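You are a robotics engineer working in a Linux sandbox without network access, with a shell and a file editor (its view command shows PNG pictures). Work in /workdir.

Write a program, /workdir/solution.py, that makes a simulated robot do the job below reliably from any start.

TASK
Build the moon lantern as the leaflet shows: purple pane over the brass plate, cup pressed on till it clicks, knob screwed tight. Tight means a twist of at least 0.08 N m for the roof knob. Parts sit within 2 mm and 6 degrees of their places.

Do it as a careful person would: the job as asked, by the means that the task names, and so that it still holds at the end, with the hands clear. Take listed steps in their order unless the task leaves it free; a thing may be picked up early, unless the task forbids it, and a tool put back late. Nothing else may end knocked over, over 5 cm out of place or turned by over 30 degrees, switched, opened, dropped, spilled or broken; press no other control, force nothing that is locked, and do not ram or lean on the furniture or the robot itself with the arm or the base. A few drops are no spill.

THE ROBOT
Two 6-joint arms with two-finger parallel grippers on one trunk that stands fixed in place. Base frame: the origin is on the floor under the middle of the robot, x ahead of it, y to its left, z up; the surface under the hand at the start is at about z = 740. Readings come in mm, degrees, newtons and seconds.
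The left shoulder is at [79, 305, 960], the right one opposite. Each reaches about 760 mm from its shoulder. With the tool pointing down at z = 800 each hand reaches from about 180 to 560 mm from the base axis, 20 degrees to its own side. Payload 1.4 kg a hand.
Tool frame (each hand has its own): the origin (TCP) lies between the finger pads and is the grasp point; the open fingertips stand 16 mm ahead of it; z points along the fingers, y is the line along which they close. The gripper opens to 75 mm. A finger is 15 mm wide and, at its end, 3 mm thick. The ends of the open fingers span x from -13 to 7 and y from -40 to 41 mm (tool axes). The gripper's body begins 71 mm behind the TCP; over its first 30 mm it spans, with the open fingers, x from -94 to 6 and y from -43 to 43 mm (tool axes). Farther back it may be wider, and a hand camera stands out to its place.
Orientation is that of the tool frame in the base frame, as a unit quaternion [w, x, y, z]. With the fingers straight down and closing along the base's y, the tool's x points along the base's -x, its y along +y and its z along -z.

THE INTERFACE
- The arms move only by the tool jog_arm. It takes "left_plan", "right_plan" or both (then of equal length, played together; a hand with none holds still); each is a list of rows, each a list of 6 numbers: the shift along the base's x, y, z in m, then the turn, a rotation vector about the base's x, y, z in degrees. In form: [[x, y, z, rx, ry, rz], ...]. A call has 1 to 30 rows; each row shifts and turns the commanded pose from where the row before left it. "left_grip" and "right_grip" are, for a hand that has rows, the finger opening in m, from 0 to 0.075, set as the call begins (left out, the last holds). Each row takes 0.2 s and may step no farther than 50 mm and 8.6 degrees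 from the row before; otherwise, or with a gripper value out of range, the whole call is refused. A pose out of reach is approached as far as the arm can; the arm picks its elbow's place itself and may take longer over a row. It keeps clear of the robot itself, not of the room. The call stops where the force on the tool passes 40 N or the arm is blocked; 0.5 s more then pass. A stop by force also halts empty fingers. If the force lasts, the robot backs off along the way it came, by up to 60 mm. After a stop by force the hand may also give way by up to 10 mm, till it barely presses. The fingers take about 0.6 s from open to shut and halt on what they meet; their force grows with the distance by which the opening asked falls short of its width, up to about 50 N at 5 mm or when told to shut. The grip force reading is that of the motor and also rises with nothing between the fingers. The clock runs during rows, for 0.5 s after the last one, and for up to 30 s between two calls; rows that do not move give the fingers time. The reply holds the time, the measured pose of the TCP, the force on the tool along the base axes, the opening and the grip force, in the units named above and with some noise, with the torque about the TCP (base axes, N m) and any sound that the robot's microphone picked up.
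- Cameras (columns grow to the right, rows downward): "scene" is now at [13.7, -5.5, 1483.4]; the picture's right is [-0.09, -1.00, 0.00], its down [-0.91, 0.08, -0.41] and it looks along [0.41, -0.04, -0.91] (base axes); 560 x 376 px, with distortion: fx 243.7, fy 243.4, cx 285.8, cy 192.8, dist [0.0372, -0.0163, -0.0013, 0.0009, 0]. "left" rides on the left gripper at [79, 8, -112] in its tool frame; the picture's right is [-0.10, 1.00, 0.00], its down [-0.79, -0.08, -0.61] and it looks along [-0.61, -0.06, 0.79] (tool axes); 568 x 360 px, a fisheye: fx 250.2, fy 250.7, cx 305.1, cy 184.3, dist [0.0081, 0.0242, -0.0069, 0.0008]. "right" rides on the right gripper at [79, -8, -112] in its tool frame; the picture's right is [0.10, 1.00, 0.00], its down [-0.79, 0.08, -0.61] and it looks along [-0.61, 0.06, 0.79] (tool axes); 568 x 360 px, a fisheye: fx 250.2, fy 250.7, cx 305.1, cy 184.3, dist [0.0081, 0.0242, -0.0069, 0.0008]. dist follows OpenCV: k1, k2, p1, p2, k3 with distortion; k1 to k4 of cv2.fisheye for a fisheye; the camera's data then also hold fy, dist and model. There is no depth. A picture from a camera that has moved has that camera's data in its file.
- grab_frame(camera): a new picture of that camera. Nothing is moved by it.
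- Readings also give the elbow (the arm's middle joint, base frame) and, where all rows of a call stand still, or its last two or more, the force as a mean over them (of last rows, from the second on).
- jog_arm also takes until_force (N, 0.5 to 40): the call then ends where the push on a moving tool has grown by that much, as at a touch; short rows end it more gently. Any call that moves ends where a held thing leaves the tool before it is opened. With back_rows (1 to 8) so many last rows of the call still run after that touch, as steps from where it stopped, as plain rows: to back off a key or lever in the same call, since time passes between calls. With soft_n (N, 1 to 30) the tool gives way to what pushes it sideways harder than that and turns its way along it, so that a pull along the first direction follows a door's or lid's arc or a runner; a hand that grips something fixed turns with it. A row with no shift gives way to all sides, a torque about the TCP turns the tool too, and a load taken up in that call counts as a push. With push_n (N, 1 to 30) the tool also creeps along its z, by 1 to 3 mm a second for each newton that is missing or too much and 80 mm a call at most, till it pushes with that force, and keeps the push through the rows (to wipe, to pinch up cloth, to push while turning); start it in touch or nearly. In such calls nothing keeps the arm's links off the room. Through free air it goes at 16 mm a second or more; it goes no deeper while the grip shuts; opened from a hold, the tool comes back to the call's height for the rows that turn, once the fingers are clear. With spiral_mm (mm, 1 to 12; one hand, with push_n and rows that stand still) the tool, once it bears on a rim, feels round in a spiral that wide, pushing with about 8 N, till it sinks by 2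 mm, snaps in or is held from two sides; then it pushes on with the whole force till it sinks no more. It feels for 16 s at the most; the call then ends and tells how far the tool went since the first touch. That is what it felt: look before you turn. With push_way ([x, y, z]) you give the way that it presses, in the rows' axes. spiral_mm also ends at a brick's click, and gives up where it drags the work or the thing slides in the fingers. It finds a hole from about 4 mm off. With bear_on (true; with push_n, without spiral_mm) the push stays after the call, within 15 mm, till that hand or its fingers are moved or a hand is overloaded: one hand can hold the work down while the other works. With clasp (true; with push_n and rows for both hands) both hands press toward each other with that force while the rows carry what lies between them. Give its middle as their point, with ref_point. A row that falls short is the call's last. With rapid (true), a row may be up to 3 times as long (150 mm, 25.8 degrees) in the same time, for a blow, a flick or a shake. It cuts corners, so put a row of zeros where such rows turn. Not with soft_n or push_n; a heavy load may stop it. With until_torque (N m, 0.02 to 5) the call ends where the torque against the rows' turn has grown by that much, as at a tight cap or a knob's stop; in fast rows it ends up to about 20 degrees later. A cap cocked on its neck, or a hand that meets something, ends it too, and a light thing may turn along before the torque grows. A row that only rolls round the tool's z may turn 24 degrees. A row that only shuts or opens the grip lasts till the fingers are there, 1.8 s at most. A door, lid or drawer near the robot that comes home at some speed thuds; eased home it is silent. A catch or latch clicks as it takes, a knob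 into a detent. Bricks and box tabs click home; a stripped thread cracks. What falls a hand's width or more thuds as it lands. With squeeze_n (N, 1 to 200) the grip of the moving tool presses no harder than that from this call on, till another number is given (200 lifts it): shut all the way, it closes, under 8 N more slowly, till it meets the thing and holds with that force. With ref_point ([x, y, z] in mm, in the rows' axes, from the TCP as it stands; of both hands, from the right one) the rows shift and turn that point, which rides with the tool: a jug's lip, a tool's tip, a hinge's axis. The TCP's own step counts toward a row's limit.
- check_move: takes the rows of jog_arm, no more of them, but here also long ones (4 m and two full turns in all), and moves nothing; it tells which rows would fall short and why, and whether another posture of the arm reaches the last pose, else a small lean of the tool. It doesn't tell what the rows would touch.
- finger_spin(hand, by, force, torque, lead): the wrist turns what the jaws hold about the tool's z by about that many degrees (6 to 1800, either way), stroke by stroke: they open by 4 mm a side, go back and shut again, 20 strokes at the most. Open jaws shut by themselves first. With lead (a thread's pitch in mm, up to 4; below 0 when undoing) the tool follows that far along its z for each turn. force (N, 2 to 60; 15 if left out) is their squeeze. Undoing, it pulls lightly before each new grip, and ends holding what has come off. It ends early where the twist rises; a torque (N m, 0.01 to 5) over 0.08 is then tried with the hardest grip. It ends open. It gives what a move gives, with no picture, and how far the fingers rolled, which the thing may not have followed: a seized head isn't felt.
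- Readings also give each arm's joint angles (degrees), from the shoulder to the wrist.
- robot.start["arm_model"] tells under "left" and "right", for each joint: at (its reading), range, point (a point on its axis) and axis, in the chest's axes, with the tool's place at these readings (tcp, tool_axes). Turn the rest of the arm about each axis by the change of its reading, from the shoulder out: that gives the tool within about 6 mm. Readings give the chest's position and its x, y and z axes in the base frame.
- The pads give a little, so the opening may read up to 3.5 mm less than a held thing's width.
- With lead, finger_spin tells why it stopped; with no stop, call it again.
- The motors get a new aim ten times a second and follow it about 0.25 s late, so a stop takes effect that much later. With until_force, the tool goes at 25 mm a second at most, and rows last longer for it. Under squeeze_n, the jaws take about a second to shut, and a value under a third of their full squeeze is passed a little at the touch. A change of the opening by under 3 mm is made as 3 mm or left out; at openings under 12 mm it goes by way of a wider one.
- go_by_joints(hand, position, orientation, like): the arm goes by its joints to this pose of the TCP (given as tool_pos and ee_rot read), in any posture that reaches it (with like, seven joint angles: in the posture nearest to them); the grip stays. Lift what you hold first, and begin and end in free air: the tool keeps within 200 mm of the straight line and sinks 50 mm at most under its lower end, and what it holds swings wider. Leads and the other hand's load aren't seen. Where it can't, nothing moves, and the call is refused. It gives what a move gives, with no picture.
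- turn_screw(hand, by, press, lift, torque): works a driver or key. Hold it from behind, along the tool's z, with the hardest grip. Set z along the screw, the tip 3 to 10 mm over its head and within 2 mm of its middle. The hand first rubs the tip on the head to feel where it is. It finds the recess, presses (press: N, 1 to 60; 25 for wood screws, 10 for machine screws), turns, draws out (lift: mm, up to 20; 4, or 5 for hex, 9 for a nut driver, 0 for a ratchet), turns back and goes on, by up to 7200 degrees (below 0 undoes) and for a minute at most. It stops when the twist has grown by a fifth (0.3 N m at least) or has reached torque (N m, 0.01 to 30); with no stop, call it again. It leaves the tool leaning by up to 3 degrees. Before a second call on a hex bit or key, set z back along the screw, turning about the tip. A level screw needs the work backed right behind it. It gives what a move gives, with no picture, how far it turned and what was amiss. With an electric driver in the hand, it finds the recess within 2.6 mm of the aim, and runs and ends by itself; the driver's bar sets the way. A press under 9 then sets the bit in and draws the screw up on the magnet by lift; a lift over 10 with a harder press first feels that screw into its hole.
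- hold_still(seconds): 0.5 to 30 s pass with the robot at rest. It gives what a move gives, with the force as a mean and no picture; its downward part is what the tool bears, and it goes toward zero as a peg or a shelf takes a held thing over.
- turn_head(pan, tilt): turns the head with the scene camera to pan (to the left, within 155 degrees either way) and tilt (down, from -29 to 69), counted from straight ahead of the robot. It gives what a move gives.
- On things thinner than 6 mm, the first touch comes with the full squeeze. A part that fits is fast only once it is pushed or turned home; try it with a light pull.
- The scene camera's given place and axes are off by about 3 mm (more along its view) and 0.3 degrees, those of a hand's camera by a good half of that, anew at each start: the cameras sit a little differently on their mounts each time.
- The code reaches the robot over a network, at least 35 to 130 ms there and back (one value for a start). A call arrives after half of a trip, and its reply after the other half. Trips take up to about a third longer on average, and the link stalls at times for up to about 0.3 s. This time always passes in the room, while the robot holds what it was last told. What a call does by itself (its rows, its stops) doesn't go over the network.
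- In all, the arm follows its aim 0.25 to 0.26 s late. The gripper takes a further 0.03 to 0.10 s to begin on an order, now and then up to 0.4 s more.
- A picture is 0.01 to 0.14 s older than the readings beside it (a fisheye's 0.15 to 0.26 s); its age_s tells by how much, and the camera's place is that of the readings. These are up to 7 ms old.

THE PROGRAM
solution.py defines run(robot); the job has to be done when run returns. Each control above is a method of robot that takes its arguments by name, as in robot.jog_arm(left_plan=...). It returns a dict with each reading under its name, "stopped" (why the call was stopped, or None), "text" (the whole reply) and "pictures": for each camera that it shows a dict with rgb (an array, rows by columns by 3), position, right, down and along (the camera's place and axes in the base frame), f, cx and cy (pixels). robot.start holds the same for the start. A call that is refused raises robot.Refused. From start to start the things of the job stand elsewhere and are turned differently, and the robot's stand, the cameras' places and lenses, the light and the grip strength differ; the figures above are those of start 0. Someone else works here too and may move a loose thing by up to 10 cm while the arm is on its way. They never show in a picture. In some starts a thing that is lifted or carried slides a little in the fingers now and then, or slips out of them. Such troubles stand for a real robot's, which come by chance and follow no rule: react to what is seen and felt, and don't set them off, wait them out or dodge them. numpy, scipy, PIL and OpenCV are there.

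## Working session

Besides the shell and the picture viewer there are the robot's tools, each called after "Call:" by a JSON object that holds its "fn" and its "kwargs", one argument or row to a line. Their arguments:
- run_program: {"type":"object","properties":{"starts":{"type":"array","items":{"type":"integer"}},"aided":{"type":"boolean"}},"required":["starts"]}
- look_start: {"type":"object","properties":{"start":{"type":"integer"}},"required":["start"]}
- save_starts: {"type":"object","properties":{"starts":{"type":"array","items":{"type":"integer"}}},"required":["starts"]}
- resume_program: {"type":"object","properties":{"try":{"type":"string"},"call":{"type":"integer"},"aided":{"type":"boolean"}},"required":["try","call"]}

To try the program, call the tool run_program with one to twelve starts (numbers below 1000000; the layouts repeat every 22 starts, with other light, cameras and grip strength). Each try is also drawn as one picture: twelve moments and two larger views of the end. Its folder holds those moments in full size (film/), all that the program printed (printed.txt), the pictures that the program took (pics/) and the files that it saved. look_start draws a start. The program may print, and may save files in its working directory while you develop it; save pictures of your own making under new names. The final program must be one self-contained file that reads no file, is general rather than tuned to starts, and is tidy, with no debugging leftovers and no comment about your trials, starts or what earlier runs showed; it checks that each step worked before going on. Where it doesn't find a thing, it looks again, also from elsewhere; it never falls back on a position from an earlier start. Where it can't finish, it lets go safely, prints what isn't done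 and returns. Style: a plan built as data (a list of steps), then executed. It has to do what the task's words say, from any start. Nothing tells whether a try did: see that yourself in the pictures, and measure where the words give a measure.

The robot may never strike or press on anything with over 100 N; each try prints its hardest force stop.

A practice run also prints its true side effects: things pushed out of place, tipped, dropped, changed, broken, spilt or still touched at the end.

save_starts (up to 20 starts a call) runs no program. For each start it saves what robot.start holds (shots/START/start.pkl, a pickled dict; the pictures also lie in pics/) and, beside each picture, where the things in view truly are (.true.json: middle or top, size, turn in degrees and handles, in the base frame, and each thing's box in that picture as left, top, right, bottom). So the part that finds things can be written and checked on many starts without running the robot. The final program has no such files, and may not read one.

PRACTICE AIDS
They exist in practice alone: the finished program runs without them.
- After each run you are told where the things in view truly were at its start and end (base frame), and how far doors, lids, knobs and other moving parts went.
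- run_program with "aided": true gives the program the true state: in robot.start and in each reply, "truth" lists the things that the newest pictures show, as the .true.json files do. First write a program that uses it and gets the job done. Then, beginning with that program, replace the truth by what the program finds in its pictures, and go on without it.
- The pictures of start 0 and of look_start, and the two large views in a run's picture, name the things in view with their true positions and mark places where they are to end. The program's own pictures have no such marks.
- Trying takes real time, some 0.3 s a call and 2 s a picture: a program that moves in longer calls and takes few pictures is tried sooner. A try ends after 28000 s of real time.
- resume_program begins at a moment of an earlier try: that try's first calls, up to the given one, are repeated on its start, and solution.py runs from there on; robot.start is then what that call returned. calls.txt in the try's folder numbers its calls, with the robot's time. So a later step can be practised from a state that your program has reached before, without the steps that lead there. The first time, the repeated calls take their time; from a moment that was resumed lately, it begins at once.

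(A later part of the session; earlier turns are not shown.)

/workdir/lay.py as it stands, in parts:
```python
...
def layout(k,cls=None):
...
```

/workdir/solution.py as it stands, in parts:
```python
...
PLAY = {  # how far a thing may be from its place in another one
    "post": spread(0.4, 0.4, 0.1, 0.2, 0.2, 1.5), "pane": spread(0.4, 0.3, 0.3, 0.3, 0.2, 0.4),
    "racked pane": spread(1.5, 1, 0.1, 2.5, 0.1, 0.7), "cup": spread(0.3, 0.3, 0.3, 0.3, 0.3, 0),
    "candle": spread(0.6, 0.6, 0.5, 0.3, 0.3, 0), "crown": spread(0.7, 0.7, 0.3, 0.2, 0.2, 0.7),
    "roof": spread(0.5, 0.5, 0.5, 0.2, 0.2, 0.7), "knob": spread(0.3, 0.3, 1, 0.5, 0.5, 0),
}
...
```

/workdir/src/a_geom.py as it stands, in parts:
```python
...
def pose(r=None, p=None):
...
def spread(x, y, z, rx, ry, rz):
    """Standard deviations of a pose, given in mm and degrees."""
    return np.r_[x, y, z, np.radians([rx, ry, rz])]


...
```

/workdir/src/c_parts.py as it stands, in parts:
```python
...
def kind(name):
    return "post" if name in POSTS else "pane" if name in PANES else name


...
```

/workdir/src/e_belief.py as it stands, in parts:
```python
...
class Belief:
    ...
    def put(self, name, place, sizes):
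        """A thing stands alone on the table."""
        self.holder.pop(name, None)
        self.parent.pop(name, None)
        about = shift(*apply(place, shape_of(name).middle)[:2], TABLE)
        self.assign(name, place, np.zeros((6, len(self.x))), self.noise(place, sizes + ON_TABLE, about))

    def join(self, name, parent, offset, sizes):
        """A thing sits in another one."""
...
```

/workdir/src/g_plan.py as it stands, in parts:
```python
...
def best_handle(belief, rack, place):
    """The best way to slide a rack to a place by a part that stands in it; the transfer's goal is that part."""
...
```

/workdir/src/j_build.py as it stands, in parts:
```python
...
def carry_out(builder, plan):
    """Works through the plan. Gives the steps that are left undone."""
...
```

```bash
cd /workdir && cat src/j_build.py; cat t18.py; cat devhead.py; cat x8.py; cat xlib.py | head -60; cat mk.py; cat ed.py
```

```text
# ---------------------------------------------------------------- the job

HEAD_VIEWS = ((0, 62), (25, 52), (-25, 52))
FIRST_VIEWS = [(hand, shift(x, side * y, z) @ turn(z=side * yaw) @ turn(y=lean)) for hand, side in zip(HANDS, (1, -1))
               for x, y, z, yaw, lean in ((330, 380, 970, 15, 175), (360, 110, 960, -25, 168))]
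SEARCH_POINTS = np.array([[x, y, TABLE + 70] for x in (290, 520) for y in (0, 220, -220, 440, -440)])
ANYWHERE = np.ones(GRID[0].shape, bool)


def around(point, radius):
    return np.hypot(GRID[0] - point[0], GRID[1] - point[1]) < radius


class Builder(Hands):
    """The steps of the job. Each one can be begun again after a trouble."""

    def __init__(self, robot):
        super().__init__(robot)
        self.homes, self.turned = {}, 0.0

    # ---- finding

    def outlooks(self, points):
        """Names one camera after another, each brought to where it has a new view of the table."""
        for hand in HANDS:
            self.stand_by(hand)
        for pan, tilt in HEAD_VIEWS:
            self.robot.turn_head(pan=pan, tilt=tilt)
            yield "scene"
        for point in points:
            for hand, tool in islice(viewpoints(self.belief, point, self.belief.holder), 1):
                self.travel(hand, tool, want=40)
                yield hand

    def stand_by(self, hand):
        if self.held(hand):
            tool = self.belief.tool(hand)
            self.travel(hand, shift(*([340, 260 * self.arms[hand].chain.side, 950] - tool[:3, 3])) @ tool)
        else:
            self.park(hand)

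    def locate(self, name):
        """Finds a thing anew, wherever it is on the table."""
        last = [self.belief.middle(name) + 70 * UP] if name in self.belief.local else []
        for camera in self.outlooks([*last, *SEARCH_POINTS]):
            if self.eyes.discover(self.eyes.look(camera, skip=self.belief.family(name)), name, ANYWHERE):
                note("LOCATED", name, camera, self.belief.middle(name))  #D
                return
        raise Trouble(f"the {name} is nowhere to be seen")

    def inspect(self, name):
        """Finds from close by how a thing lies."""
        belief = self.belief
        for hand, tool in islice(viewpoints(belief, belief.middle(name), belief.family(name)), 3):
            self.travel(hand, tool)
            if self.eyes.discover(self.eyes.look(hand, 420, belief.family(name)), name, around(belief.middle(name), 60)):
                note("inspected", name, belief.pose(name)[:3, 2], [t for t in truths(self.arms[hand].reply, belief.pose(name), 30).split()])  #D
                return
        raise Trouble(f"the {name} is not where it was")

    def survey(self, _):
        """Finds all things from the head, and then learns the arms' errors from how the hands' cameras see them."""
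        belief, eyes = self.belief, self.eyes

        def discover_all(sight):
            for name in RESTS:
                if name not in belief.local:
                    eyes.discover(sight, name, ANYWHERE)

        for camera in self.outlooks([]):
            sight = eyes.look(camera)
            if eyes.table is None:
                eyes.map_table(sight)
            discover_all(sight)
            if all(name in belief.local for name in RESTS):
                break
        for hand, tool in FIRST_VIEWS:
            self.travel(hand, tool, want=40)
            discover_all(eyes.look(hand))
        for name in RESTS:
            if name not in belief.local and name != "leaflet":
                self.locate(name)
        self.homes = {rack: belief.pose(rack) for rack in FIXTURES[1:]}

    # ---- making things reachable

    def relay(self, name, site, keep_out, beat=np.inf):
        """Puts a loose part down where it is easier to take to the lantern, unless that costs more than beat."""
        belief = self.belief
        places, crowding = resting_places(belief, name, self.eyes.table, keep_out)
        home = [seat_costs(belief, name, hand, places_of(name, site)).min(0) for hand in HANDS]
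        transfer = best_transfer(belief, name, places, onward_costs(belief, name, places, crowding, home))
        note("RELAY", name, transfer.cost, transfer.hand, transfer.hand and places[transfer.goal][:3, 3], "beat", beat)  #D
        if transfer.cost + 1 >= beat:
            return False
        self.pick(name, transfer.hand, transfer.grasp)
        self.put_down(name, places[transfer.goal])
        return True

    def clear(self, name, place, site):
        """Sets aside the loose parts that are in the way of a thing's new place, or of the lantern that will stand there."""
        belief, body = self.belief, (place, LANTERN if name == "base" else shape_of(name))
        for other in SEATS:
            if other not in belief.parent:
                gap = least_under(distance_map([body]), belief.pose(other)[None], other)[0]
                shut_in = gap < 90 and name == "base" and other != "candle" and min(
                    pick_costs(belief, other, hand, skip=belief.family(name), extra=[body]).min() for hand in HANDS) > LOOSE
                if gap < 15 or shut_in:
                    if other == "knob":
                        self.inspect(other)
                    if not self.relay(other, site, [body, (site, LANTERN)]) and gap < 8:
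                        raise Trouble(f"the {other} cannot be set aside")

    def nudge(self, name):
        """Slides a rack a little, if that brings a thing within reach."""
        belief = self.belief
        racks = [belief.parent[name]] if name in belief.parent else [rack for rack in self.homes if belief.children(rack)]
        options = [(*best_nudge(belief, name, rack, self.homes[rack], self.eyes.table), rack) for rack in racks]
        for place, gain, rack in sorted(options, key=lambda option: -option[1])[:1]:
            note("NUDGE", rack, gain, untwist(inv(belief.pose(rack)) @ place) * [1, 1, 1, 57, 57, 57])  #D
            if gain > 1:
                self.clear(rack, place, belief.pose("base"))
                self.slide(rack, place)
                return True
        return False

    def site(self, name):
        """Carries the base, by its cup, to where both arms can work on it."""
        belief = self.belief
        sites, costs = lantern_sites(belief, self.eyes.table, [part for part in SEATS if "base" != belief.root(part)])
        k = costs.argmin()
        note("SITE", costs[0], costs[k], sites[k][:3, 3], yaw_of(sites[k]))  #D
        self.clear(name, sites[k], sites[k])
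        if k:
            near = np.flatnonzero((norm(sites[:, :2, 3] - sites[k][:2, 3], axis=1) < 1) & (costs < costs[k] + 1))
            transfer = best_transfer(belief, name, sites[near], costs[near])
            if not transfer.hand:
                raise Trouble("the base cannot be carried")
            self.pick(name, transfer.hand, transfer.grasp)
            self.put_down(name, sites[near[transfer.goal]])

    # ---- building

    def seats_for(self, name):
        """A part's free places. A post is given the socket that leaves good ones for the others."""
        belief, offsets = self.belief, SEATS[name][1]
        if name not in POSTS or name in belief.holder:
            return offsets[free_seats(belief, name)]
        posts = [name] + [post for post in POSTS if post != name and belief.root(post) != "base"]
        return offsets[linear_sum_assignment(fitting_costs(belief, posts, belief.pose("base")[None])[:, 0])[1][:1]]

    def fetch(self, name):
        """Takes a part up in a grasp that suits one of its places, and gives that place."""
        belief = self.belief
        for _ in range(5):
            if name == "knob":
                self.inspect(name)
            offsets, base = self.seats_for(name), belief.pose("base")
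            transfer = best_transfer(belief, name, belief.pose(SEATS[name][0]) @ offsets)
            note("PLAN", name, transfer.cost, transfer.hand, transfer.hand and 180 - tilt_of(transfer.grasp))  #D
            if name in belief.parent:
                mates = belief.children(belief.parent[name])
                dear = transfer.cost > 10 or building_costs(belief, mates, base[None])[0] > 9 + 1.5 * len(mates)
                if dear and self.nudge(name):
                    continue
            elif transfer.cost > LOOSE and (self.relay(name, base, [(base, LANTERN)], transfer.cost)
                                            or not transfer.hand and self.nudge(name)):
                continue
            if transfer.hand:
                self.pick(name, transfer.hand, transfer.grasp)
                return offsets[transfer.goal]
            break
        raise Trouble(f"the {name} is out of reach")

    def mount(self, name):
        belief, parent = self.belief, SEATS[name][0]
        if belief.parent.get(name) != parent:
            self.insert(name, parent, self.held_seat(name) if name in belief.holder else self.fetch(name))

    def held_seat(self, name):
        belief, hand, offsets = self.belief, self.belief.holder[name], self.seats_for(name)
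        tools = belief.pose(SEATS[name][0]) @ offsets @ inv(belief.pose(name)) @ belief.tool(hand)
        return offsets[strain(belief, hand, tools, raised(tools, FITS[kind(name)].entry + 20)).argmin()]

    def tighten(self, name):
        """Turns the knob down in long strokes, then in short ones until it has resisted twice."""
        belief = self.belief
        cost, hand, arc, _ = best_arc(belief, shift(*belief.pose(name)[:3, 3]))
        if not hand:
            raise Trouble("the knob is out of reach")
        note("ARC", cost, hand, len(arc))  #D
        self.reach(name, hand, inv(belief.pose(name)) @ shift(*belief.pose(name)[:3, 3]) @ arc[0])
        at, firm = 0, 0
        while firm < 2:
            left = 360 * THREAD / PITCH - self.turned
            if left < -720:
                raise Trouble("the knob does not get tight")
            count = int(np.clip(left / 10 - 3, 3, len(arc) - 1))
            first = min(at, len(arc) - 1 - count)
            tools = shift(*belief.pose(name)[:3, 3]) @ arc
            if first < at:
                self.arms[hand].follow(belief.solve(hand, tools[first:at][::-1])[0], pace=0.9)
            if norm((belief.tool(hand) - tools[first])[:3, 3]) > 3.5:
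                self.come_in(hand, self.posture(hand, tools[first]), tools[first][:3, 3], -UP, 10)
            resisted = self.stroke(name, hand, tools[first:first + count + 1])
            at = int(norm((tools - belief.tool(hand))[:, :3, :3], axis=(1, 2)).argmin())
            self.turned += 10 * (at - first)
            firm += resisted and left < 360
            belief.join(name, "roof", shift(z=CHIMNEY + max(THREAD - PITCH * self.turned / 360, 0)), PLAY[name])
        self.draw_back(name, hand)

    def finish(self, _):
        for hand in HANDS:
            self.park(hand)

    # ---- after a trouble

    def recover(self):
        """Gets the hands clear, and finds again whatever is not seen where it was."""
        belief = self.belief
        for hand, arm in self.arms.items():
            name, tool = self.held(hand), belief.tool(hand)
            if name and not self.holds(name, hand):
                belief.forget(name)
            if self.held(hand):
                self.glide(hand, shift(z=25) @ tool, free=False)
            elif norm(tool[:3, 3] - PARKED[hand][:3, 3]) > 60:
                arm.grip(min(arm.width + 16, 75) if arm.reply[hand + "_gripper_force"] > 3 else arm.width)
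                self.glide(hand, tool @ shift(z=-45), free=False)
        camera = next(self.outlooks([]))
        roots = [name for name in RESTS if name != "leaflet" and name not in belief.parent and name not in belief.holder]
        for name in roots:
            if name in belief.local:
                belief.loosen(name, spread(2, 2, 0, 0, 0, 1))
        matches = self.eyes.look(camera).matches
        note("RECOVER", {n: round(matches.get(n, -1), 2) for n in roots})  #D
        for name in roots:
            if name not in belief.local or matches.get(name, 1) < 0.6:
                self.locate(name)


PLAN = [
    (Builder.survey, "parts"),
    (Builder.mount, "cup"),
    (Builder.site, "base"),
    (Builder.mount, "candle"),
    *[(Builder.mount, post) for post in POSTS],
    *[(Builder.mount, pane) for pane in ("purple", "orange", "yellow", "teal")],
    (Builder.mount, "crown"),
    (Builder.mount, "roof"),
    (Builder.mount, "knob"),
    (Builder.tighten, "knob"),
    (Builder.finish, "lantern"),
]
ATTEMPTS = 4


def carry_out(builder, plan):
    """Works through the plan. Gives the steps that are left undone."""
    for index, (step, name) in enumerate(plan):
        for attempt in range(ATTEMPTS):
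            try:
                if attempt:
                    builder.recover()
                step(builder, name)
                mark(f"{step.__name__} {name}")  #D
                break
            except (Trouble, builder.robot.Refused) as trouble:
                note("TROUBLE", trouble, truths(builder.arms["left"].reply, np.eye(4), 0))  #D
                print(f"{step.__name__} {name}: {trouble}")
        else:
            return plan[index:]
    return []


def run(robot):
    builder = Builder(robot)
    undone = carry_out(builder, PLAN)
    print("Not done: " + ", ".join(f"{step.__name__} {name}" for step, name in undone) if undone else "The lantern is built.")
# offline dry run of the planning side: skills are replaced by belief updates
from lay import *
import builtins
class Dry(Builder):
    def pick(s,name,hand,grasp): s.belief.parent.pop(name,None); s.last=(hand,grasp)
    def put_down(s,name,place): s.belief.put(name,place,spread(1,1,0,0,0,1))
    def insert(s,name,parent,off): s.belief.join(name,parent,off,PLAY[kind(name)])
    def slide(s,rack,place):
        r=best_handle(s.belief,rack,place); note('slide',r.cost,r.hand,r.goal); s.belief.put(rack,place,spread(1,1,0,0,0,1))
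    def inspect(s,name): pass
    def recover(s): raise SystemExit
def mark(t): pass
for k in map(int,sys.argv[1:]) if sys.argv[1:] else range(22):
    h,b=layout(k,Dry); h.homes={r:b.pose(r) for r in FIXTURES[1:]}; h.robot.Refused=Trouble; out=[]; t=time.time()
    def note(*a):
        a=[np.round(x).astype(int).tolist() if isinstance(x,np.ndarray) else round(float(x),1) if isinstance(x,float) else x for x in a]
        out.append('%s:%s%s'%(a[1][:2],a[2],(a[3] or '-')[0]) if a[0]=='PLAN' else '<'+' '.join(map(str,a))+'>')
    try: carry_out(h,PLAN[1:-2])
    except SystemExit: out.append('FAILED')
    print(k,'%.0fs'%(time.time()-t),' '.join(out),flush=True)


# ---- dev
import pickle, time
LOG = []
def note(*a):
    with open("notes.txt", "a") as f: print("[%d]" % CALLS[0], *[str(np.round(x, 1).tolist()).replace(" ", "") if isinstance(x, np.ndarray) else round(x, 2) if isinstance(x, float) else x for x in a], file=f)
CALLS = [0]
class Rec:
    def __init__(s, r): s.r = r; s.start = r.start; s.Refused = r.Refused
    def __getattr__(s, n):
        def call(**kw):
            r = getattr(s.r, n)(**kw); CALLS[0] += 1
            LOG.append((CALLS[0], n, kw, {k: v for k, v in r.items() if k != "pictures"}))
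            odd = [l for l in r["text"].split("\n") if not l.startswith(("left_", "right_", "chest", "head pan", "time_s", "left joints", "right joints", "stops so far"))]
            if odd and n != "grab_frame": note("   >>", n, odd)
            return r
        return call
def state(h):
    b = h.belief
    return dict(b={k: v for k, v in b.__dict__.items() if k != "arms"}, e={k: v for k, v in h.eyes.__dict__.items() if k not in ("robot", "belief")},
                a={n: {k: (v.__dict__ if k == "chain" else v) for k, v in a.__dict__.items() if k not in ("robot", "belief", "reply")} for n, a in h.arms.items()},
                h={k: v for k, v in h.__dict__.items() if k not in ("robot", "arms", "belief", "eyes")}, calls=CALLS[0])
def revive(cls, robot, st):
    h = cls.__new__(cls); h.robot = robot; h.arms = {}; h.__dict__.update(st["h"])
    h.belief = Belief.__new__(Belief); h.belief.__dict__.update(st["b"], arms=h.arms)
    h.eyes = Eyes.__new__(Eyes); h.eyes.__dict__.update(st["e"], robot=robot, belief=h.belief)
    for n, d in st["a"].items():
        a = h.arms[n] = Arm.__new__(Arm); a.__dict__.update(d, robot=robot, belief=h.belief); a.chain = Chain.__new__(Chain); a.chain.__dict__.update(d["chain"])
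    CALLS[0] = st["calls"]
    return h
CUR = [None]
def mark(tag):
    os.makedirs("st", exist_ok=True); pickle.dump(state(CUR[0]), open("st/m%03d.pkl" % CALLS[0], "wb")); note("==== MARK", tag, "cpu %d" % time.process_time())
_sight = Eyes.sight
def _s(self, camera):
    st = pickle.dumps(state(CUR[0])) if CUR[0] else None
    s = _sight(self, camera); p = s.picture
    if st:
        os.makedirs("st", exist_ok=True)
        pickle.dump((st, camera, dict(rgb=p.rgb, f=p.focal[0], fy=p.focal[1], cx=p.centre[0], cy=p.centre[1], dist=p.lens, model="fisheye" if p.fisheye else "", right=p.told[:3, 0], down=p.told[:3, 1], along=p.told[:3, 2], position=p.told[:3, 3])), open("st/p%03d.pkl" % CALLS[0], "wb"))
    return s
Eyes.sight = _s
_look = Eyes.look
def _l(self, *a, **k):
    s = _look(self, *a, **k); low = " ".join("%s %.2f" % (n, v) for n, v in s.matches.items() if v < 0.62)
    if low: note("     low:", low)
    return s
Eyes.look = _l
def truths(reply,place,r=75):
    return ' '.join('%s(%s/%d/%d)'%(t['name'].split()[-1][:4],','.join('%d'%v for v in t['centre']),t['yaw'],t['tilt']) for t in reply.get('truth',[]) if norm(np.array(t['centre'][:2])-place[:2,3])<r and t['name'] not in('battery candle','candle cup') and (t['tilt'] or t['name']!='grooved post'))
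exec(open('/workdir/xlib.py').read())
def main(robot):
    h=CUR[0]=Builder(robot); undone=carry_out(h,PLAN); print('undone',len(undone))
import traceback
def run(robot):
    try: main(Rec(robot))
    except Exception: note(traceback.format_exc()); print(traceback.format_exc()[-600:])
    finally: pickle.dump(LOG,open('log.pkl','wb'))
def survey(h):
    for hand in HANDS: h.park(hand)
    h.robot.turn_head(pan=0,tilt=62); s=h.eyes.sight('scene'); h.eyes.map_table(s)
    for n in RESTS: h.eyes.discover(s,n)
    for hand,side in zip(HANDS,(1,-1)):
        for tool in (shift(330,side*380,970)@turn(z=side*15)@turn(y=175),shift(360,side*110,960)@turn(z=-side*25)@turn(y=168)):
            h.travel(hand,tool,want=40); h.eyes.look(hand)
    mark('survey')
def fetch(h,name,parent,offsets,hands=HANDS):
    b=h.belief; g=GRIPS[kind(name)]; offsets=np.array(offsets)
    cost,hand,grasp,k=best_transfer(b,name,b.pose(parent)@offsets,g.entry,hands=hands); note('plan',name,cost,hand,k,'lean',180-tilt_of(grasp),grasp[:3,3])
    h.pick(name,hand,grasp); h.lift(name,g.lift); off=offsets[k]
    h.travel(hand,h.tool_for(name,shift(z=g.entry+22)@b.pose(parent)@off)); h.look(hand); note('  hover',h.miss(name,b.pose(parent)@off))
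    return hand,off
def down(h,name,parent,off,heights,**kw):
    b=h.belief; hand=b.holder[name]; a=h.arms[hand]
    for z in heights:
        h.glide(hand,h.tool_for(name,shift(z=z)@b.pose(parent)@off),free=False,**kw); pre=h.miss(name,b.pose(parent)@off)
        b.loosen(name,spread(.5,0,.5,.3,.7,.3)); b.loosen(b.root(parent),spread(1,1,0,0,0,.5)); h.look(hand)
        note('  down',z,pre,h.miss(name,b.pose(parent)@off),'lag',np.degrees(a.aim-a.q),'F',np.array(a.reply[hand+'_contact_force']))
SPIN=[turn(z=a) for a in ROUND]
def stat(h,name,P,tag):
    b=h.belief; hand=b.holder[name]; a=h.arms[hand]; note('  '+tag,h.miss(name,P),'lag',np.degrees(a.aim-a.q),'F',np.array(a.reply[hand+'_contact_force']))
def relook(h,name,parent):
    b=h.belief; b.arm_touched(b.holder[name]); b.loosen(name,spread(.3,0,.3,.3,.5,.3)); b.loosen(b.root(parent),spread(1,1,0,0,0,.5)); h.look(b.holder[name])
def put_in(h,name,parent,off,within,forces,tries=4,bias=np.eye(4)):
    b=h.belief; hand=b.holder[name]; a=h.arms[hand]; g=GRIPS[kind(name)]; P=lambda:b.pose(parent)@off; M=lambda:shift(z=g.entry)@P()
    for t in range(tries):
        h.line_up(name,lambda:M()@bias,within); c=h.crossing(name,M())[0]; d=h.dip(name,M(),6); stat(h,name,M(),'DIP %s -> %.1f'%(c.round(1).tolist(),d))
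        if d>3: break
        relook(h,name,parent); stat(h,name,M(),'seen')
    else: raise Trouble('no entry')
    z=g.entry-6
    while z>4:
        z=max(z-25,0); h.glide(hand,h.tool_for(name,shift(z=z)@P()),free=False,pace=.12); stat(h,name,P(),'down %d'%z)
    for f in forces:
        r=a.press(f,P()[:3,3]); stat(h,name,P(),'press %d'%f)
        if 'snap' in r['text']: break
    relook(h,name,parent); stat(h,name,P(),'seen')
    h.let_go(name,parent,off); note('  after',untwist(inv(P())@b.pose(name))*[1,1,1,57,57,57]); mark(name+' done')
def truth(h,*words):
    t=h.robot.grab_frame(camera='scene').get('truth',[]); note('TRUTH',[(x['name'],x['centre'],x['yaw'],x['tilt']) for x in t if any(w in x['name'] for w in words)])

def resume(robot,run,call):
    import glob
    d=glob.glob(f'/workdir/runs/{run}*')[0]; f=d+'/st/m%03d.pkl'%call
    st=pickle.load(open(f,'rb')) if os.path.exists(f) else pickle.loads(pickle.load(open(d+'/st/p%03d.pkl'%(call+1),'rb'))[0])
    h=CUR[0]=revive(globals().get('Builder',Hands),robot,st); CALLS[0]=call
    for a in h.arms.values(): a.reply=robot.start; a.__dict__.pop('lag',0); a.__dict__.setdefault('friction',np.ones(6))
    b=h.belief
    if 'seat' not in b.__dict__: b.seat={n:(inv(b.pose(p))@b.pose(n),PLAY[kind(n)]) for n,p in b.parent.items()}
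    return h,h.belief
def tr(reply,*names):
    return ' '.join('%s/%d/%d'%(','.join('%d'%v for v in t['centre']),t['yaw'],t['tilt']) for t in reply.get('truth',[]) if any(n in t['name'] for n in names) and t['centre'][1]>-200)
def do(h,name,parent,offsets,hands=HANDS):
import glob,sys,re
src=''.join(open(f).read() for f in sorted(glob.glob('/workdir/src/*.py')))
if sys.argv[1]=='final': out=re.sub(r'.*#D\n','',src)
else: out=src+open('/workdir/devhead.py').read()+open(sys.argv[1]).read()
compile(out,'solution.py','exec'); open('/workdir/solution.py','w').write(out); print(len(out.split('\n')),'lines')
def edit(p,*pairs):
    s=open(p).read()
    for a,b in zip(pairs[::2],pairs[1::2]):
        assert s.count(a)==1,(p,s.count(a),a)
        s=s.replace(a,b)
    open(p,'w').write(s)
def between(p,a,b,new):
    s=open(p).read(); i=s.index(a); j=s.index(b,i+1) if b else len(s); open(p,'w').write(s[:i]+new+s[j:])
```

```bash
cd /workdir && cat dev.py lay.py show.py
```

```text
import glob,pickle,sys,time,io,contextlib,json
for f in sorted(glob.glob('/workdir/src/*.py')): exec(compile(open(f).read(),f,'exec'))
_l0,_s0=Eyes.look,Eyes.sight
exec(open('/workdir/devhead.py').read()); Eyes.look,Eyes.sight=_l0,_s0
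def note(*a): print(*[np.round(x,1).tolist() if isinstance(x,np.ndarray) else round(x,2) if isinstance(x,float) else x for x in a])
np.set_printoptions(precision=2,suppress=True,linewidth=220)
def save(n,im): cv2.imwrite('/workdir/v/'+n+'.png',np.ascontiguousarray(im[...,::-1]))
def rundir(r): return glob.glob(f'/workdir/runs/{r}*')[0]
def true_poses(truth):
    out={}; posts=[]; panes=[]
    for t in truth:
        n=t['name']; x,y,z=t['centre']; Y=turn(z=t['yaw'])
        if n=='roof knob': out['knob']=shift(x,y,z)@Y@turn(y=t['tilt'])@shift(z=-17.5)
        elif n=='grooved post': posts.append(shift(x,y,z-49)@Y)
        elif n=='lantern pane': panes.append(shift(x,y,z)@Y@turn(x=1)@shift(z=-49))
        elif n.split()[0] in('lantern','battery','candle','pane','post'): out[{'lantern base':'base','battery candle':'candle','lantern crown':'crown','lantern roof':'roof','candle cup':'cup','pane holder':'pane rack','post holder':'post rack'}[n]]=shift(x,y,t['foot_top_z'][0])@Y
    if len(posts)==4: out.update({f'post {i+1}':p for i,p in enumerate(posts)})
    if len(panes)==4: out.update(zip(('purple','orange','teal','yellow'),panes))
    return out
def q2R(q): return Rotation.from_quat([q[1],q[2],q[3],q[0]]).as_matrix()
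def overlay(sight,names=None,s=2,matches={}):
    p=sight.picture; b=sight.belief; im=cv2.resize((255*(p.rgb/255.)**.75).astype(np.uint8),None,fx=s,fy=s,interpolation=cv2.INTER_CUBIC); back=inv(b.camera(p.camera)[0])
    for n,o in sight.outlines(names or list(b.local)).items():
        u=(p.project(apply(back@b.pose(n),o.points))+.5)*s-.5
        for q,r in zip(u,o.rim): cv2.circle(im,tuple(np.round(q*16).astype(int)),10,(255,0,255) if r else (0,255,255),-1,cv2.LINE_AA,4)
        if n in matches: cv2.putText(im,'%.2f'%matches[n],tuple(u[u[:,1].argmin()].astype(int)),0,.5,(255,255,0) if matches[n]>.6 else (255,0,0),1,cv2.LINE_AA)
    return im
class Still:
    def __init__(s,cam,data): s.r={'pictures':{cam:data}}
    def grab_frame(s,camera): return s.r
def snap(r,call,cls=None):
    st,cam,data=pickle.load(open(rundir(r)+'/st/p%03d.pkl'%int(call),'rb')); return revive(cls or globals().get('Builder',Hands),Still(cam,data),pickle.loads(st)),cam
def marked(r,call): return revive(globals().get('Builder',Hands),None,pickle.load(open(rundir(r)+'/st/m%03d.pkl'%int(call),'rb')))
from dev import *
class R0:
    def __init__(s,st): s.start=st
    def grab_frame(s,camera): return s.start
def layout(k,cls=None):
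    st=pickle.load(open(f'shots/{k}/start.pkl','rb')); h=(cls or globals().get('Builder',Hands))(R0(st)); b=h.belief
    S=h.eyes.sight('scene'); h.eyes.map_table(S)
    th={}
    for f in sorted(glob.glob(f'shots/{k}/pics/*.true.json')):
        for t in json.load(open(f))['things']: th[t['name']]=t
    TP=true_poses([t for t in th.values() if t['name'] not in('grooved post','lantern pane')])
    for n,p in TP.items(): b.put(n,p,spread(1,1,0,0,0,1))
    h.eyes.discover(S,"leaflet",ANYWHERE)
    for a in h.arms.values(): a.q=b.solve(a.hand,PARKED[a.hand])[0]
    h.S=S
    return h,b
def plan_view(h,extra=(),heat=None):
    b=h.belief; im=np.dstack([(h.eyes.table>0)*v for v in (60,110,60)]).astype(np.uint8)
    if heat is not None: im[...,2]=heat
    im=cv2.resize(im,None,fx=2,fy=2,interpolation=cv2.INTER_NEAREST)
    for place,shape,c in [(b.pose(n),shape_of(n),(255,255,255) if n!='base' else (255,160,0)) for n in b.local]+[(p,s,(255,0,0)) for p,s in extra]:
        cells=(apply(place,np.vstack(shape.corners))[:,:2]-[GRID[0][0,0],GRID[1][0,0]])/2
        cv2.polylines(im,[cv2.convexHull(np.rint(cells).astype(np.int32))],True,c,1)
    return np.ascontiguousarray(im[60:680,30:360].transpose(1,0,2)[::-1,::-1])
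if __name__=='__main__':
    for k in range(22):
        h,b=layout(k); o=[]
        for n in POSTS+PANES+('cup','candle','crown','roof','knob','base'):
            if n=='base': b.join('cup','base',shift(z=DECK),PLAY['cup'])
            c=[pick_costs(b,n,hd) for hd in HANDS] if n in b.local else [np.array([-1.])]*2
            o.append(n[:2]+':'+'/'.join('%d'%np.isfinite(x).sum() for x in c))
        print(k,'edge',GRID[0][175,(h.eyes.table[175]>0).argmax()],'leaflet' in b.local,' '.join(o))
# show.py run scale call[:x0,y0,x1,y1] ...   (refits from the saved state; call prefixed with r = raw)
from dev import *
sc=float(sys.argv[2]); ims=[]
for a in sys.argv[3:]:
    run=sys.argv[1]
    if '/' in a: run,a=a.split('/')
    c,_,box=a.partition(':'); h,cam=snap(run,c.lstrip('r'))
    if c[0]=='r': im=cv2.resize((255*(h.eyes.sight(cam).picture.rgb/255.)**.75).astype(np.uint8),None,fx=sc,fy=sc,interpolation=cv2.INTER_CUBIC)
    else: S=h.eyes.look(cam,420 if cam!='scene' else 1e4); im=overlay(S,s=sc,matches=S.matches)
    x0,y0,x1,y1=(int(float(v)*sc) for v in (box.split(',') if box else (0,0,560,360))); im=np.ascontiguousarray(im[y0:y1,x0:x1]); cv2.putText(im,a.split(':')[0],(3,15),0,.6,(0,255,0),2); ims.append(im)
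H,W=max(i.shape[0] for i in ims),max(i.shape[1] for i in ims); ims=[np.pad(i,((0,H-i.shape[0]),(0,W-i.shape[1]),(0,0))) for i in ims]
n=max(1,min(len(ims),1600//W))
while len(ims)%n: ims.append(ims[0]*0)
save('a',np.vstack([np.hstack(ims[i:i+n]) for i in range(0,len(ims),n)]))
```

```bash
cd /workdir && cat > t18.py <<'EOF'
# offline dry run of the planning side: skills are replaced by belief updates
from lay import *
import dev
class Dry(Builder):
    def pick(s,name,hand,grasp): s.belief.parent.pop(name,None); s.last=(hand,grasp)
    def put_down(s,name,place): s.belief.put(name,place,spread(1,1,0,0,0,1))
    def insert(s,name,parent,off): s.belief.join(name,parent,off,PLAY[kind(name)])
    def slide(s,rack,place):
        r=best_handle(s.belief,rack,place); dev.note('slide',r.cost,r.hand,r.goal); s.belief.put(rack,place,spread(1,1,0,0,0,1))
    def inspect(s,name): pass
    def recover(s): raise SystemExit
dev.mark=lambda t:0
dev.truths=lambda *a:''
for k in map(int,sys.argv[1:]) if sys.argv[1:] else range(22):
    h,b=layout(k,Dry); h.homes={r:b.pose(r) for r in FIXTURES[1:]}; h.robot.Refused=Trouble; out=[]; t=time.time()
    def note(*a):
        a=[np.round(x).astype(int).tolist() if isinstance(x,np.ndarray) else round(float(x),1) if isinstance(x,float) else x for x in a]
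        out.append('%s:%s%s'%(a[1][:2],a[2],(a[3] or '-')[0]) if a[0]=='PLAN' else '<'+' '.join(map(str,a)).replace(', ',',')+'>')
    dev.note=note
    try: carry_out(h,PLAN[1:-2])
    except SystemExit: out.append('FAILED')
    print(k,'%.0fs'%(time.time()-t),' '.join(out),flush=True)
EOF
(python t18.py 0 2 4 6 8 10 12 14 16 18 20 > o1.txt 2>&1 &); timeout 560 python t18.py 1 3 5 7 9 11 13 15 17 19 21 > o2.txt 2>&1; sleep 10; cat o1.txt o2.txt
```

```text
0 21s cu:2.0r <SITE 24.2 19.6 [300,-30,740] 95.0> ca:1.1l po:1.4l po:1.4l po:1.3l po:1.6l pu:1.5r or:1.4r ye:1.3r te:1.3r cr:2.2l ro:1.9r kn:2.8l
2 21s cu:1.8r <SITE 16.7 16.7 [347,-39,740] 171.0> ca:1.2l po:1.4l po:1.8l po:1.3l po:1.4l pu:1.6r or:1.3r ye:1.6r te:1.3r cr:2.3l ro:2.6r kn:2.5l
4 22s cu:2.3r <SITE 24.5 20.4 [330,-30,740] -174.0> ca:1.1l po:2.7l po:2.4l po:1.9l po:2.1l pu:1.5r or:1.4r ye:2.7r te:1.5r cr:2.2l ro:1.9r kn:2.5l
6 24s cu:1.9l <SITE 38.3 19.9 [315,-50,740] 91.0> ca:1.1l po:1.9l po:1.7l po:2.4l po:2.2l pu:1.4r or:1.4r ye:1.6r te:1.4r cr:2.2l ro:2.1l kn:3.0l
8 24s cu:3.6r <SITE 242.4 26.9 [375,-10,740] 85.0> <RELAY roof 5.1 left [468,636,740] beat inf> ca:1.1l po:2.1l po:1.8l po:2.3l po:1.8l pu:1.7r or:1.8r ye:1.9r te:1.5r cr:2.2l ro:2.4l kn:inf- <RELAY knob 5.9 left [303,-205,754] beat inf> kn:2.8r
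10 24s cu:1.8r <SITE 18.5 18.5 [349,-140,740] -164.0> ca:1.4l po:1.7l po:1.6l po:3.2l po:2.5l pu:1.3r or:1.4r ye:2.0r te:1.3r cr:2.2r ro:2.2r kn:2.3l
12 41s cu:3.2r <SITE 251.9 44.4 [420,-30,740] 92.0> <RELAY crown 4.0 left [428,480,740] beat inf> ca:inf- <RELAY candle inf None None beat inf> <NUDGE post rack 32.3 [-38,0,0,0,0,-12]> <slide 2.3 left post 2> ca:3.9l po:2.0l po:1.9l po:1.7l po:3.5l pu:2.9r <NUDGE pane rack 8.4 [-1,-38,0,0,0,0]> <slide 1.5 right orange> pu:2.9r or:1.9r ye:1.9r te:1.6r cr:2.4l ro:4.0r kn:3.2l
14 27s cu:2.0l <SITE 23.0 22.1 [330,30,740] 91.0> ca:3.2l po:1.5l po:1.4l po:1.3l po:1.4l pu:1.8r or:1.9r ye:2.2r te:1.5r cr:2.1l ro:2.2r kn:2.7l
16 23s cu:2.3r <SITE 337.1 27.6 [390,-30,740] -101.0> ca:1.2l po:2.0l po:3.1l po:2.4l po:6.9l pu:1.4r or:1.4r ye:2.2r te:1.8r cr:2.3l ro:2.1r kn:4.8l
18 26s cu:3.3r <SITE inf 25.5 [375,-90,740] 5.0> <RELAY roof 5.6 right [580,-168,740] beat inf> ca:1.3l po:1.4l po:2.0l po:1.6l po:2.3r pu:1.3r or:1.7r ye:1.8r te:1.5r cr:2.7l ro:2.3r kn:4.5l
20 26s cu:2.1r <SITE 19.8 19.0 [300,-30,740] -94.0> ca:1.1l po:1.4l po:1.5l po:1.3l po:1.4l pu:1.3r or:1.3r ye:1.6r te:1.4r cr:2.2l ro:1.9r kn:inf- <RELAY knob 4.3 left [280,198,754] beat inf> kn:3.0l
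1 20s cu:1.9r <SITE 33.6 20.2 [330,-30,740] -173.0> ca:1.1l po:1.4l po:1.5l po:1.4l po:1.9l pu:1.5r or:1.4r ye:1.6r te:1.3r cr:2.2l ro:1.9r kn:2.9l
3 22s cu:2.2l <SITE 138.9 19.2 [315,-30,740] 179.0> ca:1.5l po:1.6l po:1.4l po:1.3l po:1.4l pu:1.5r or:1.3r ye:1.5r te:1.3r cr:2.2l ro:2.1r kn:2.7l
mount post 2: the post 2 is out of reach
5 31s cu:2.1l <SITE 257.2 46.6 [375,-90,740] -178.0> <RELAY roof 3.2 right [376,-492,740] beat inf> ca:1.3l po:inf- <NUDGE post rack 5.5 [0,-20,0,0,0,-12]> <slide 2.5 left post 3> po:3.1l po:inf- <NUDGE post rack 0.0 [0,0,0,0,0,0]> <TROUBLE the post 2 is out of reach > FAILED
7 27s cu:3.6r <SITE 249.0 49.1 [420,30,740] 93.0> ca:1.7l po:1.5l po:1.4l po:1.9l po:1.4l pu:4.4r <NUDGE pane rack 12.4 [5,-38,0,0,0,-23]> <RELAY roof 3.7 right [424,-540,740] beat inf> <slide 1.9 right orange> pu:4.1r or:3.0r ye:4.2r te:2.0r cr:2.5l ro:2.5r kn:inf- <RELAY knob 5.0 left [367,-181,754] beat inf> kn:2.8r
9 25s cu:2.2r <SITE 43.4 25.5 [375,-10,740] -93.0> ca:1.1l po:1.7l po:2.0l po:1.6l po:1.8l pu:1.4r or:1.4r ye:2.2r te:1.9r cr:2.2l ro:2.2r kn:inf- <RELAY knob 11.9 left [324,-206,754] beat inf> kn:4.7r
11 24s cu:2.4l <SITE 246.7 25.0 [375,-30,740] 82.0> ca:1.1l po:1.8l po:2.3l po:1.8l po:3.7l pu:1.7r or:1.8r ye:1.6r te:1.4r cr:2.2l ro:2.5r kn:4.4l
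13 30s cu:2.6l <SITE 46.2 31.7 [330,-30,740] -107.0> <RELAY crown 4.0 left [480,572,740] beat inf> ca:1.1l po:1.4l po:1.4l po:1.3l po:1.7l pu:1.3r or:1.4r ye:inf- <NUDGE pane rack 7.5 [14,-35,0,0,0,0]> <slide 1.7 right teal> ye:2.1r te:1.5r cr:2.3l ro:2.0r kn:2.6l
15 25s cu:2.1r <SITE 35.3 21.2 [330,-50,740] -6.0> <RELAY knob 3.4 left [289,453,754] beat inf> ca:1.2l po:1.5l po:1.8l po:1.4l po:1.5l pu:1.3r or:1.4r ye:1.5r te:1.5r cr:2.2l ro:2.1r kn:2.2l
17 25s cu:2.2l <SITE 54.4 26.5 [375,-10,740] -90.0> ca:1.2l po:1.6l po:2.0l po:1.6l po:1.8l pu:1.4r or:1.4r ye:2.8r te:2.0r cr:2.2l ro:2.2r kn:inf- <RELAY knob 4.5 left [307,-177,754] beat inf> kn:2.8r
19 26s cu:2.2l <SITE 33.6 19.5 [330,-30,740] -90.0> ca:1.1l po:1.7l po:1.4l po:1.3l po:1.4l pu:1.3r or:1.3r ye:1.6r te:1.6r cr:2.2l ro:2.4r kn:2.6l
21 25s cu:2.2r <SITE 138.4 21.1 [330,30,740] 6.0> <RELAY crown 3.6 left [384,560,740] beat inf> ca:1.0l po:1.6l po:1.4l po:1.5l po:1.4l pu:1.3r or:1.7r ye:1.5r te:1.7r cr:2.2l ro:2.1r kn:2.7l
```

```bash
cd /workdir && python mk.py x8.py
```

```text
2189 lines
```

Call:
{"fn": "run_program", "kwargs": {
  "starts": [1,2,3,4],
  "aided": true
}}

```text
start 1: the program ran to its end; ended at 437 s after 207 calls; force stops 0; side effects: none; picture: runs/028_start1/film.png
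truly, at the start (base frame, mm): lantern base middle [458.0, -39.0, 754.0], turned -173.0 degrees; battery candle middle [303.0, 327.0, 771.0], turned 126.0 degrees; grooved post middle [459.0, 320.0, 809.0], turned -67.0 degrees; grooved post middle [482.0, 264.0, 809.0], turned 23.0 degrees; grooved post middle [506.0, 209.0, 809.0], turned -67.0 degrees; grooved post middle [529.0, 154.0, 809.0], turned 23.0 degrees; lantern pane middle [407.0, -357.0, 797.0], turned -100.0 degrees; lantern pane middle [296.0, -337.0, 797.0], turned -100.0 degrees; lantern pane middle [462.0, -367.0, 797.0], turned -100.0 degrees; lantern pane middle [352.0, -347.0, 797.0], turned -100.0 degrees; lantern crown middle [332.0, 173.0, 746.0], turned -97.0 degrees; lantern roof middle [395.0, -195.0, 773.0], turned 83.0 degrees; candle cup middle [318.0, -54.0, 750.0], turned 15.0 degrees; roof knob middle [400.0, 403.0, 754.0], turned -4.0 degrees; pane holder middle [381.0, -353.0, 752.0], turned -100.0 degrees; post holder middle [494.0, 237.0, 750.0], turned -67.0 degrees
truly, at the end (base frame, mm): lantern base middle [337.0, -3.0, 754.0], turned 172.0 degrees; battery candle middle [337.0, -3.0, 802.0], turned 98.0 degrees; grooved post middle [387.0, 35.0, 811.0], turned 172.0 degrees; grooved post middle [298.0, 47.0, 811.0], turned -98.0 degrees; grooved post middle [286.0, -42.0, 811.0], turned -7.0 degrees; grooved post middle [375.0, -54.0, 811.0], turned 82.0 degrees; lantern pane middle [407.0, -357.0, 797.0], turned -100.0 degrees; lantern pane middle [296.0, -337.0, 797.0], turned -100.0 degrees; lantern pane middle [462.0, -367.0, 797.0], turned -100.0 degrees; lantern pane middle [352.0, -347.0, 797.0], turned -100.0 degrees; lantern crown middle [332.0, 173.0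, 746.0], turned -97.0 degrees; lantern roof middle [395.0, -195.0, 773.0], turned 83.0 degrees; candle cup middle [337.0, -3.0, 772.0], turned -6.0 degrees; roof knob middle [400.0, 403.0, 754.0], turned -4.0 degrees; pane holder middle [381.0, -353.0, 752.0], turned -100.0 degrees
mount purple: the purple is not where it was
mount purple: the purple is not where it was
mount purple: the purple is not where it was
mount purple: the purple is not where it was
undone 9

start 2: the program ran to its end; ended at 496 s after 220 calls; force stops 0; side effects: none; picture: runs/028_start2/film.png
truly, at the start (base frame, mm): lantern base middle [347.0, -39.0, 754.0], turned 171.0 degrees; battery candle middle [272.0, 364.0, 771.0], turned 82.0 degrees; grooved post middle [358.0, 305.0, 809.0], turned -90.0 degrees; grooved post middle [358.0, 245.0, 809.0], turned 0.0 degrees; grooved post middle [358.0, 185.0, 809.0], turned -90.0 degrees; grooved post middle [358.0, 125.0, 809.0], turned 0.0 degrees; lantern pane middle [420.0, -378.0, 797.0], turned -88.0 degrees; lantern pane middle [308.0, -382.0, 797.0], turned -88.0 degrees; lantern pane middle [476.0, -376.0, 797.0], turned -88.0 degrees; lantern pane middle [364.0, -380.0, 797.0], turned -88.0 degrees; lantern crown middle [223.0, 154.0, 746.0], turned -111.0 degrees; lantern roof middle [246.0, -227.0, 773.0], turned -32.0 degrees; candle cup middle [423.0, -218.0, 750.0], turned -39.0 degrees; roof knob middle [341.0, 389.0, 754.0], turned -4.0 degrees; post holder middle [358.0, 215.0, 750.0], turned -90.0 degrees; pane holder middle [394.0, -379.0, 752.0], turned -88.0 degrees
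truly, at the end (base frame, mm): lantern base middle [347.0, -39.0, 754.0], turned 171.0 degrees; battery candle middle [347.0, -38.0, 802.0], turned 85.0 degrees; grooved post middle [310.0, 13.0, 811.0], turned -99.0 degrees; grooved post middle [295.0, -76.0, 811.0], turned -9.0 degrees; grooved post middle [399.0, -1.0, 811.0], turned 171.0 degrees; grooved post middle [384.0, -90.0, 811.0], turned 80.0 degrees; lantern pane middle [420.0, -378.0, 797.0], turned -88.0 degrees; lantern pane middle [308.0, -382.0, 797.0], turned -88.0 degrees; lantern pane middle [476.0, -376.0, 797.0], turned -88.0 degrees; lantern pane middle [364.0, -380.0, 797.0], turned -88.0 degrees; lantern crown middle [223.0, 154.0, 746.0], turned -111.0 degrees; lantern roof middle [246.0, -227.0, 773.0], turned -32.0 degrees; candle cup middle [347.0, -39.0, 772.0], turned -13.0 degrees; roof knob middle [341.0, 389.0, 754.0], turned -4.0 degrees; pane holder middle [394.0, -379.0, 752.0], turned -88.0 degrees
mount candle: the candle is not where it was
mount purple: the purple is not where it was
mount purple: the purple is not where it was
mount purple: the purple is not where it was
mount purple: the purple is not where it was
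undone 9

start 3: the program ran to its end; ended at 374 s after 142 calls; force stops 0; side effects: none; picture: runs/028_start3/film.png
truly, at the start (base frame, mm): lantern base middle [540.0, 86.0, 754.0], turned 179.0 degrees; battery candle middle [567.0, 241.0, 771.0], turned -177.0 degrees; grooved post middle [467.0, 409.0, 809.0], turned -91.0 degrees; grooved post middle [465.0, 349.0, 809.0], turned -1.0 degrees; grooved post middle [464.0, 289.0, 809.0], turned -91.0 degrees; grooved post middle [463.0, 229.0, 809.0], turned -1.0 degrees; lantern pane middle [431.0, -274.0, 797.0], turned -88.0 degrees; lantern pane middle [319.0, -277.0, 797.0], turned -88.0 degrees; lantern pane middle [487.0, -272.0, 797.0], turned -88.0 degrees; lantern pane middle [375.0, -275.0, 797.0], turned -88.0 degrees; lantern crown middle [350.0, 185.0, 746.0], turned -94.0 degrees; lantern roof middle [481.0, -99.0, 773.0], turned 78.0 degrees; candle cup middle [319.0, 13.0, 750.0], turned 9.0 degrees; roof knob middle [306.0, 418.0, 754.0], turned -100.0 degrees; pane holder middle [405.0, -274.0, 752.0], turned -88.0 degrees; post holder middle [465.0, 319.0, 750.0], turned -91.0 degrees
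truly, at the end (base frame, mm): lantern base middle [314.0, -35.0, 754.0], turned 178.0 degrees; battery candle middle [314.0, -35.0, 802.0], turned -149.0 degrees; grooved post middle [467.0, 409.0, 809.0], turned -91.0 degrees; grooved post middle [465.0, 349.0, 809.0], turned -1.0 degrees; grooved post middle [464.0, 289.0, 809.0], turned -91.0 degrees; grooved post middle [463.0, 229.0, 809.0], turned -1.0 degrees; lantern pane middle [431.0, -274.0, 797.0], turned -88.0 degrees; lantern pane middle [319.0, -277.0, 797.0], turned -88.0 degrees; lantern pane middle [487.0, -272.0, 797.0], turned -88.0 degrees; lantern pane middle [375.0, -275.0, 797.0], turned -88.0 degrees; lantern crown middle [350.0, 185.0, 746.0], turned -94.0 degrees; lantern roof middle [481.0, -99.0, 773.0], turned 78.0 degrees; candle cup middle [314.0, -35.0, 772.0], turned 29.0 degrees; roof knob middle [306.0, 418.0, 754.0], turned -100.0 degrees
mount cup: the base is not where it was
mount cup: the base is not where it was
mount post 1: the post 1 is out of reach
mount post 1: the post 1 is out of reach
mount post 1: the post 1 is out of reach
mount post 1: the post 1 is out of reach
undone 13

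start 4: the program ran to its end; ended at 184 s after 85 calls; force stops 0; side effects: none; picture: runs/028_start4/film.png
truly, at the start (base frame, mm): lantern base middle [438.0, -22.0, 754.0], turned 171.0 degrees; battery candle middle [456.0, 436.0, 771.0], turned -174.0 degrees; grooved post middle [561.0, 261.0, 809.0], turned -90.0 degrees; grooved post middle [561.0, 201.0, 809.0], turned 0.0 degrees; grooved post middle [561.0, 141.0, 809.0], turned -90.0 degrees; grooved post middle [561.0, 81.0, 809.0], turned 0.0 degrees; lantern pane middle [528.0, -384.0, 797.0], turned -65.0 degrees; lantern pane middle [427.0, -431.0, 797.0], turned -65.0 degrees; lantern pane middle [579.0, -361.0, 797.0], turned -65.0 degrees; lantern pane middle [478.0, -408.0, 797.0], turned -65.0 degrees; lantern crown middle [399.0, 214.0, 746.0], turned -172.0 degrees; lantern roof middle [357.0, -221.0, 773.0], turned 101.0 degrees; candle cup middle [558.0, -97.0, 750.0], turned -15.0 degrees; roof knob middle [395.0, 367.0, 754.0], turned -95.0 degrees; pane holder middle [505.0, -395.0, 752.0], turned -65.0 degrees; post holder middle [561.0, 171.0, 750.0], turned -90.0 degrees
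truly, at the end (base frame, mm): lantern base middle [329.0, -34.0, 754.0], turned -174.0 degrees; battery candle middle [456.0, 436.0, 771.0], turned -174.0 degrees; grooved post middle [561.0, 261.0, 809.0], turned -90.0 degrees; grooved post middle [561.0, 201.0, 809.0], turned 0.0 degrees; grooved post middle [561.0, 141.0, 809.0], turned -90.0 degrees; grooved post middle [561.0, 81.0, 809.0], turned 0.0 degrees; lantern pane middle [528.0, -384.0, 797.0], turned -65.0 degrees; lantern pane middle [427.0, -431.0, 797.0], turned -65.0 degrees; lantern pane middle [579.0, -361.0, 797.0], turned -65.0 degrees; lantern pane middle [478.0, -408.0, 797.0], turned -65.0 degrees; lantern crown middle [399.0, 214.0, 746.0], turned -172.0 degrees; lantern roof middle [357.0, -221.0, 773.0], turned 101.0 degrees; candle cup middle [329.0, -34.0, 772.0], turned 16.0 degrees; roof knob middle [395.0, 367.0, 754.0], turned -95.0 degrees; post holder middle [561.0, 171.0, 750.0], turned -90.0 degrees; pumpkin ornament middle [860.0, 530.0, 773.0], turned -91.0 degrees
mount candle: the candle is not where it was
mount candle: the candle is not where it was
mount candle: the candle is not where it was
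mount candle: the candle is not where it was
undone 14
```

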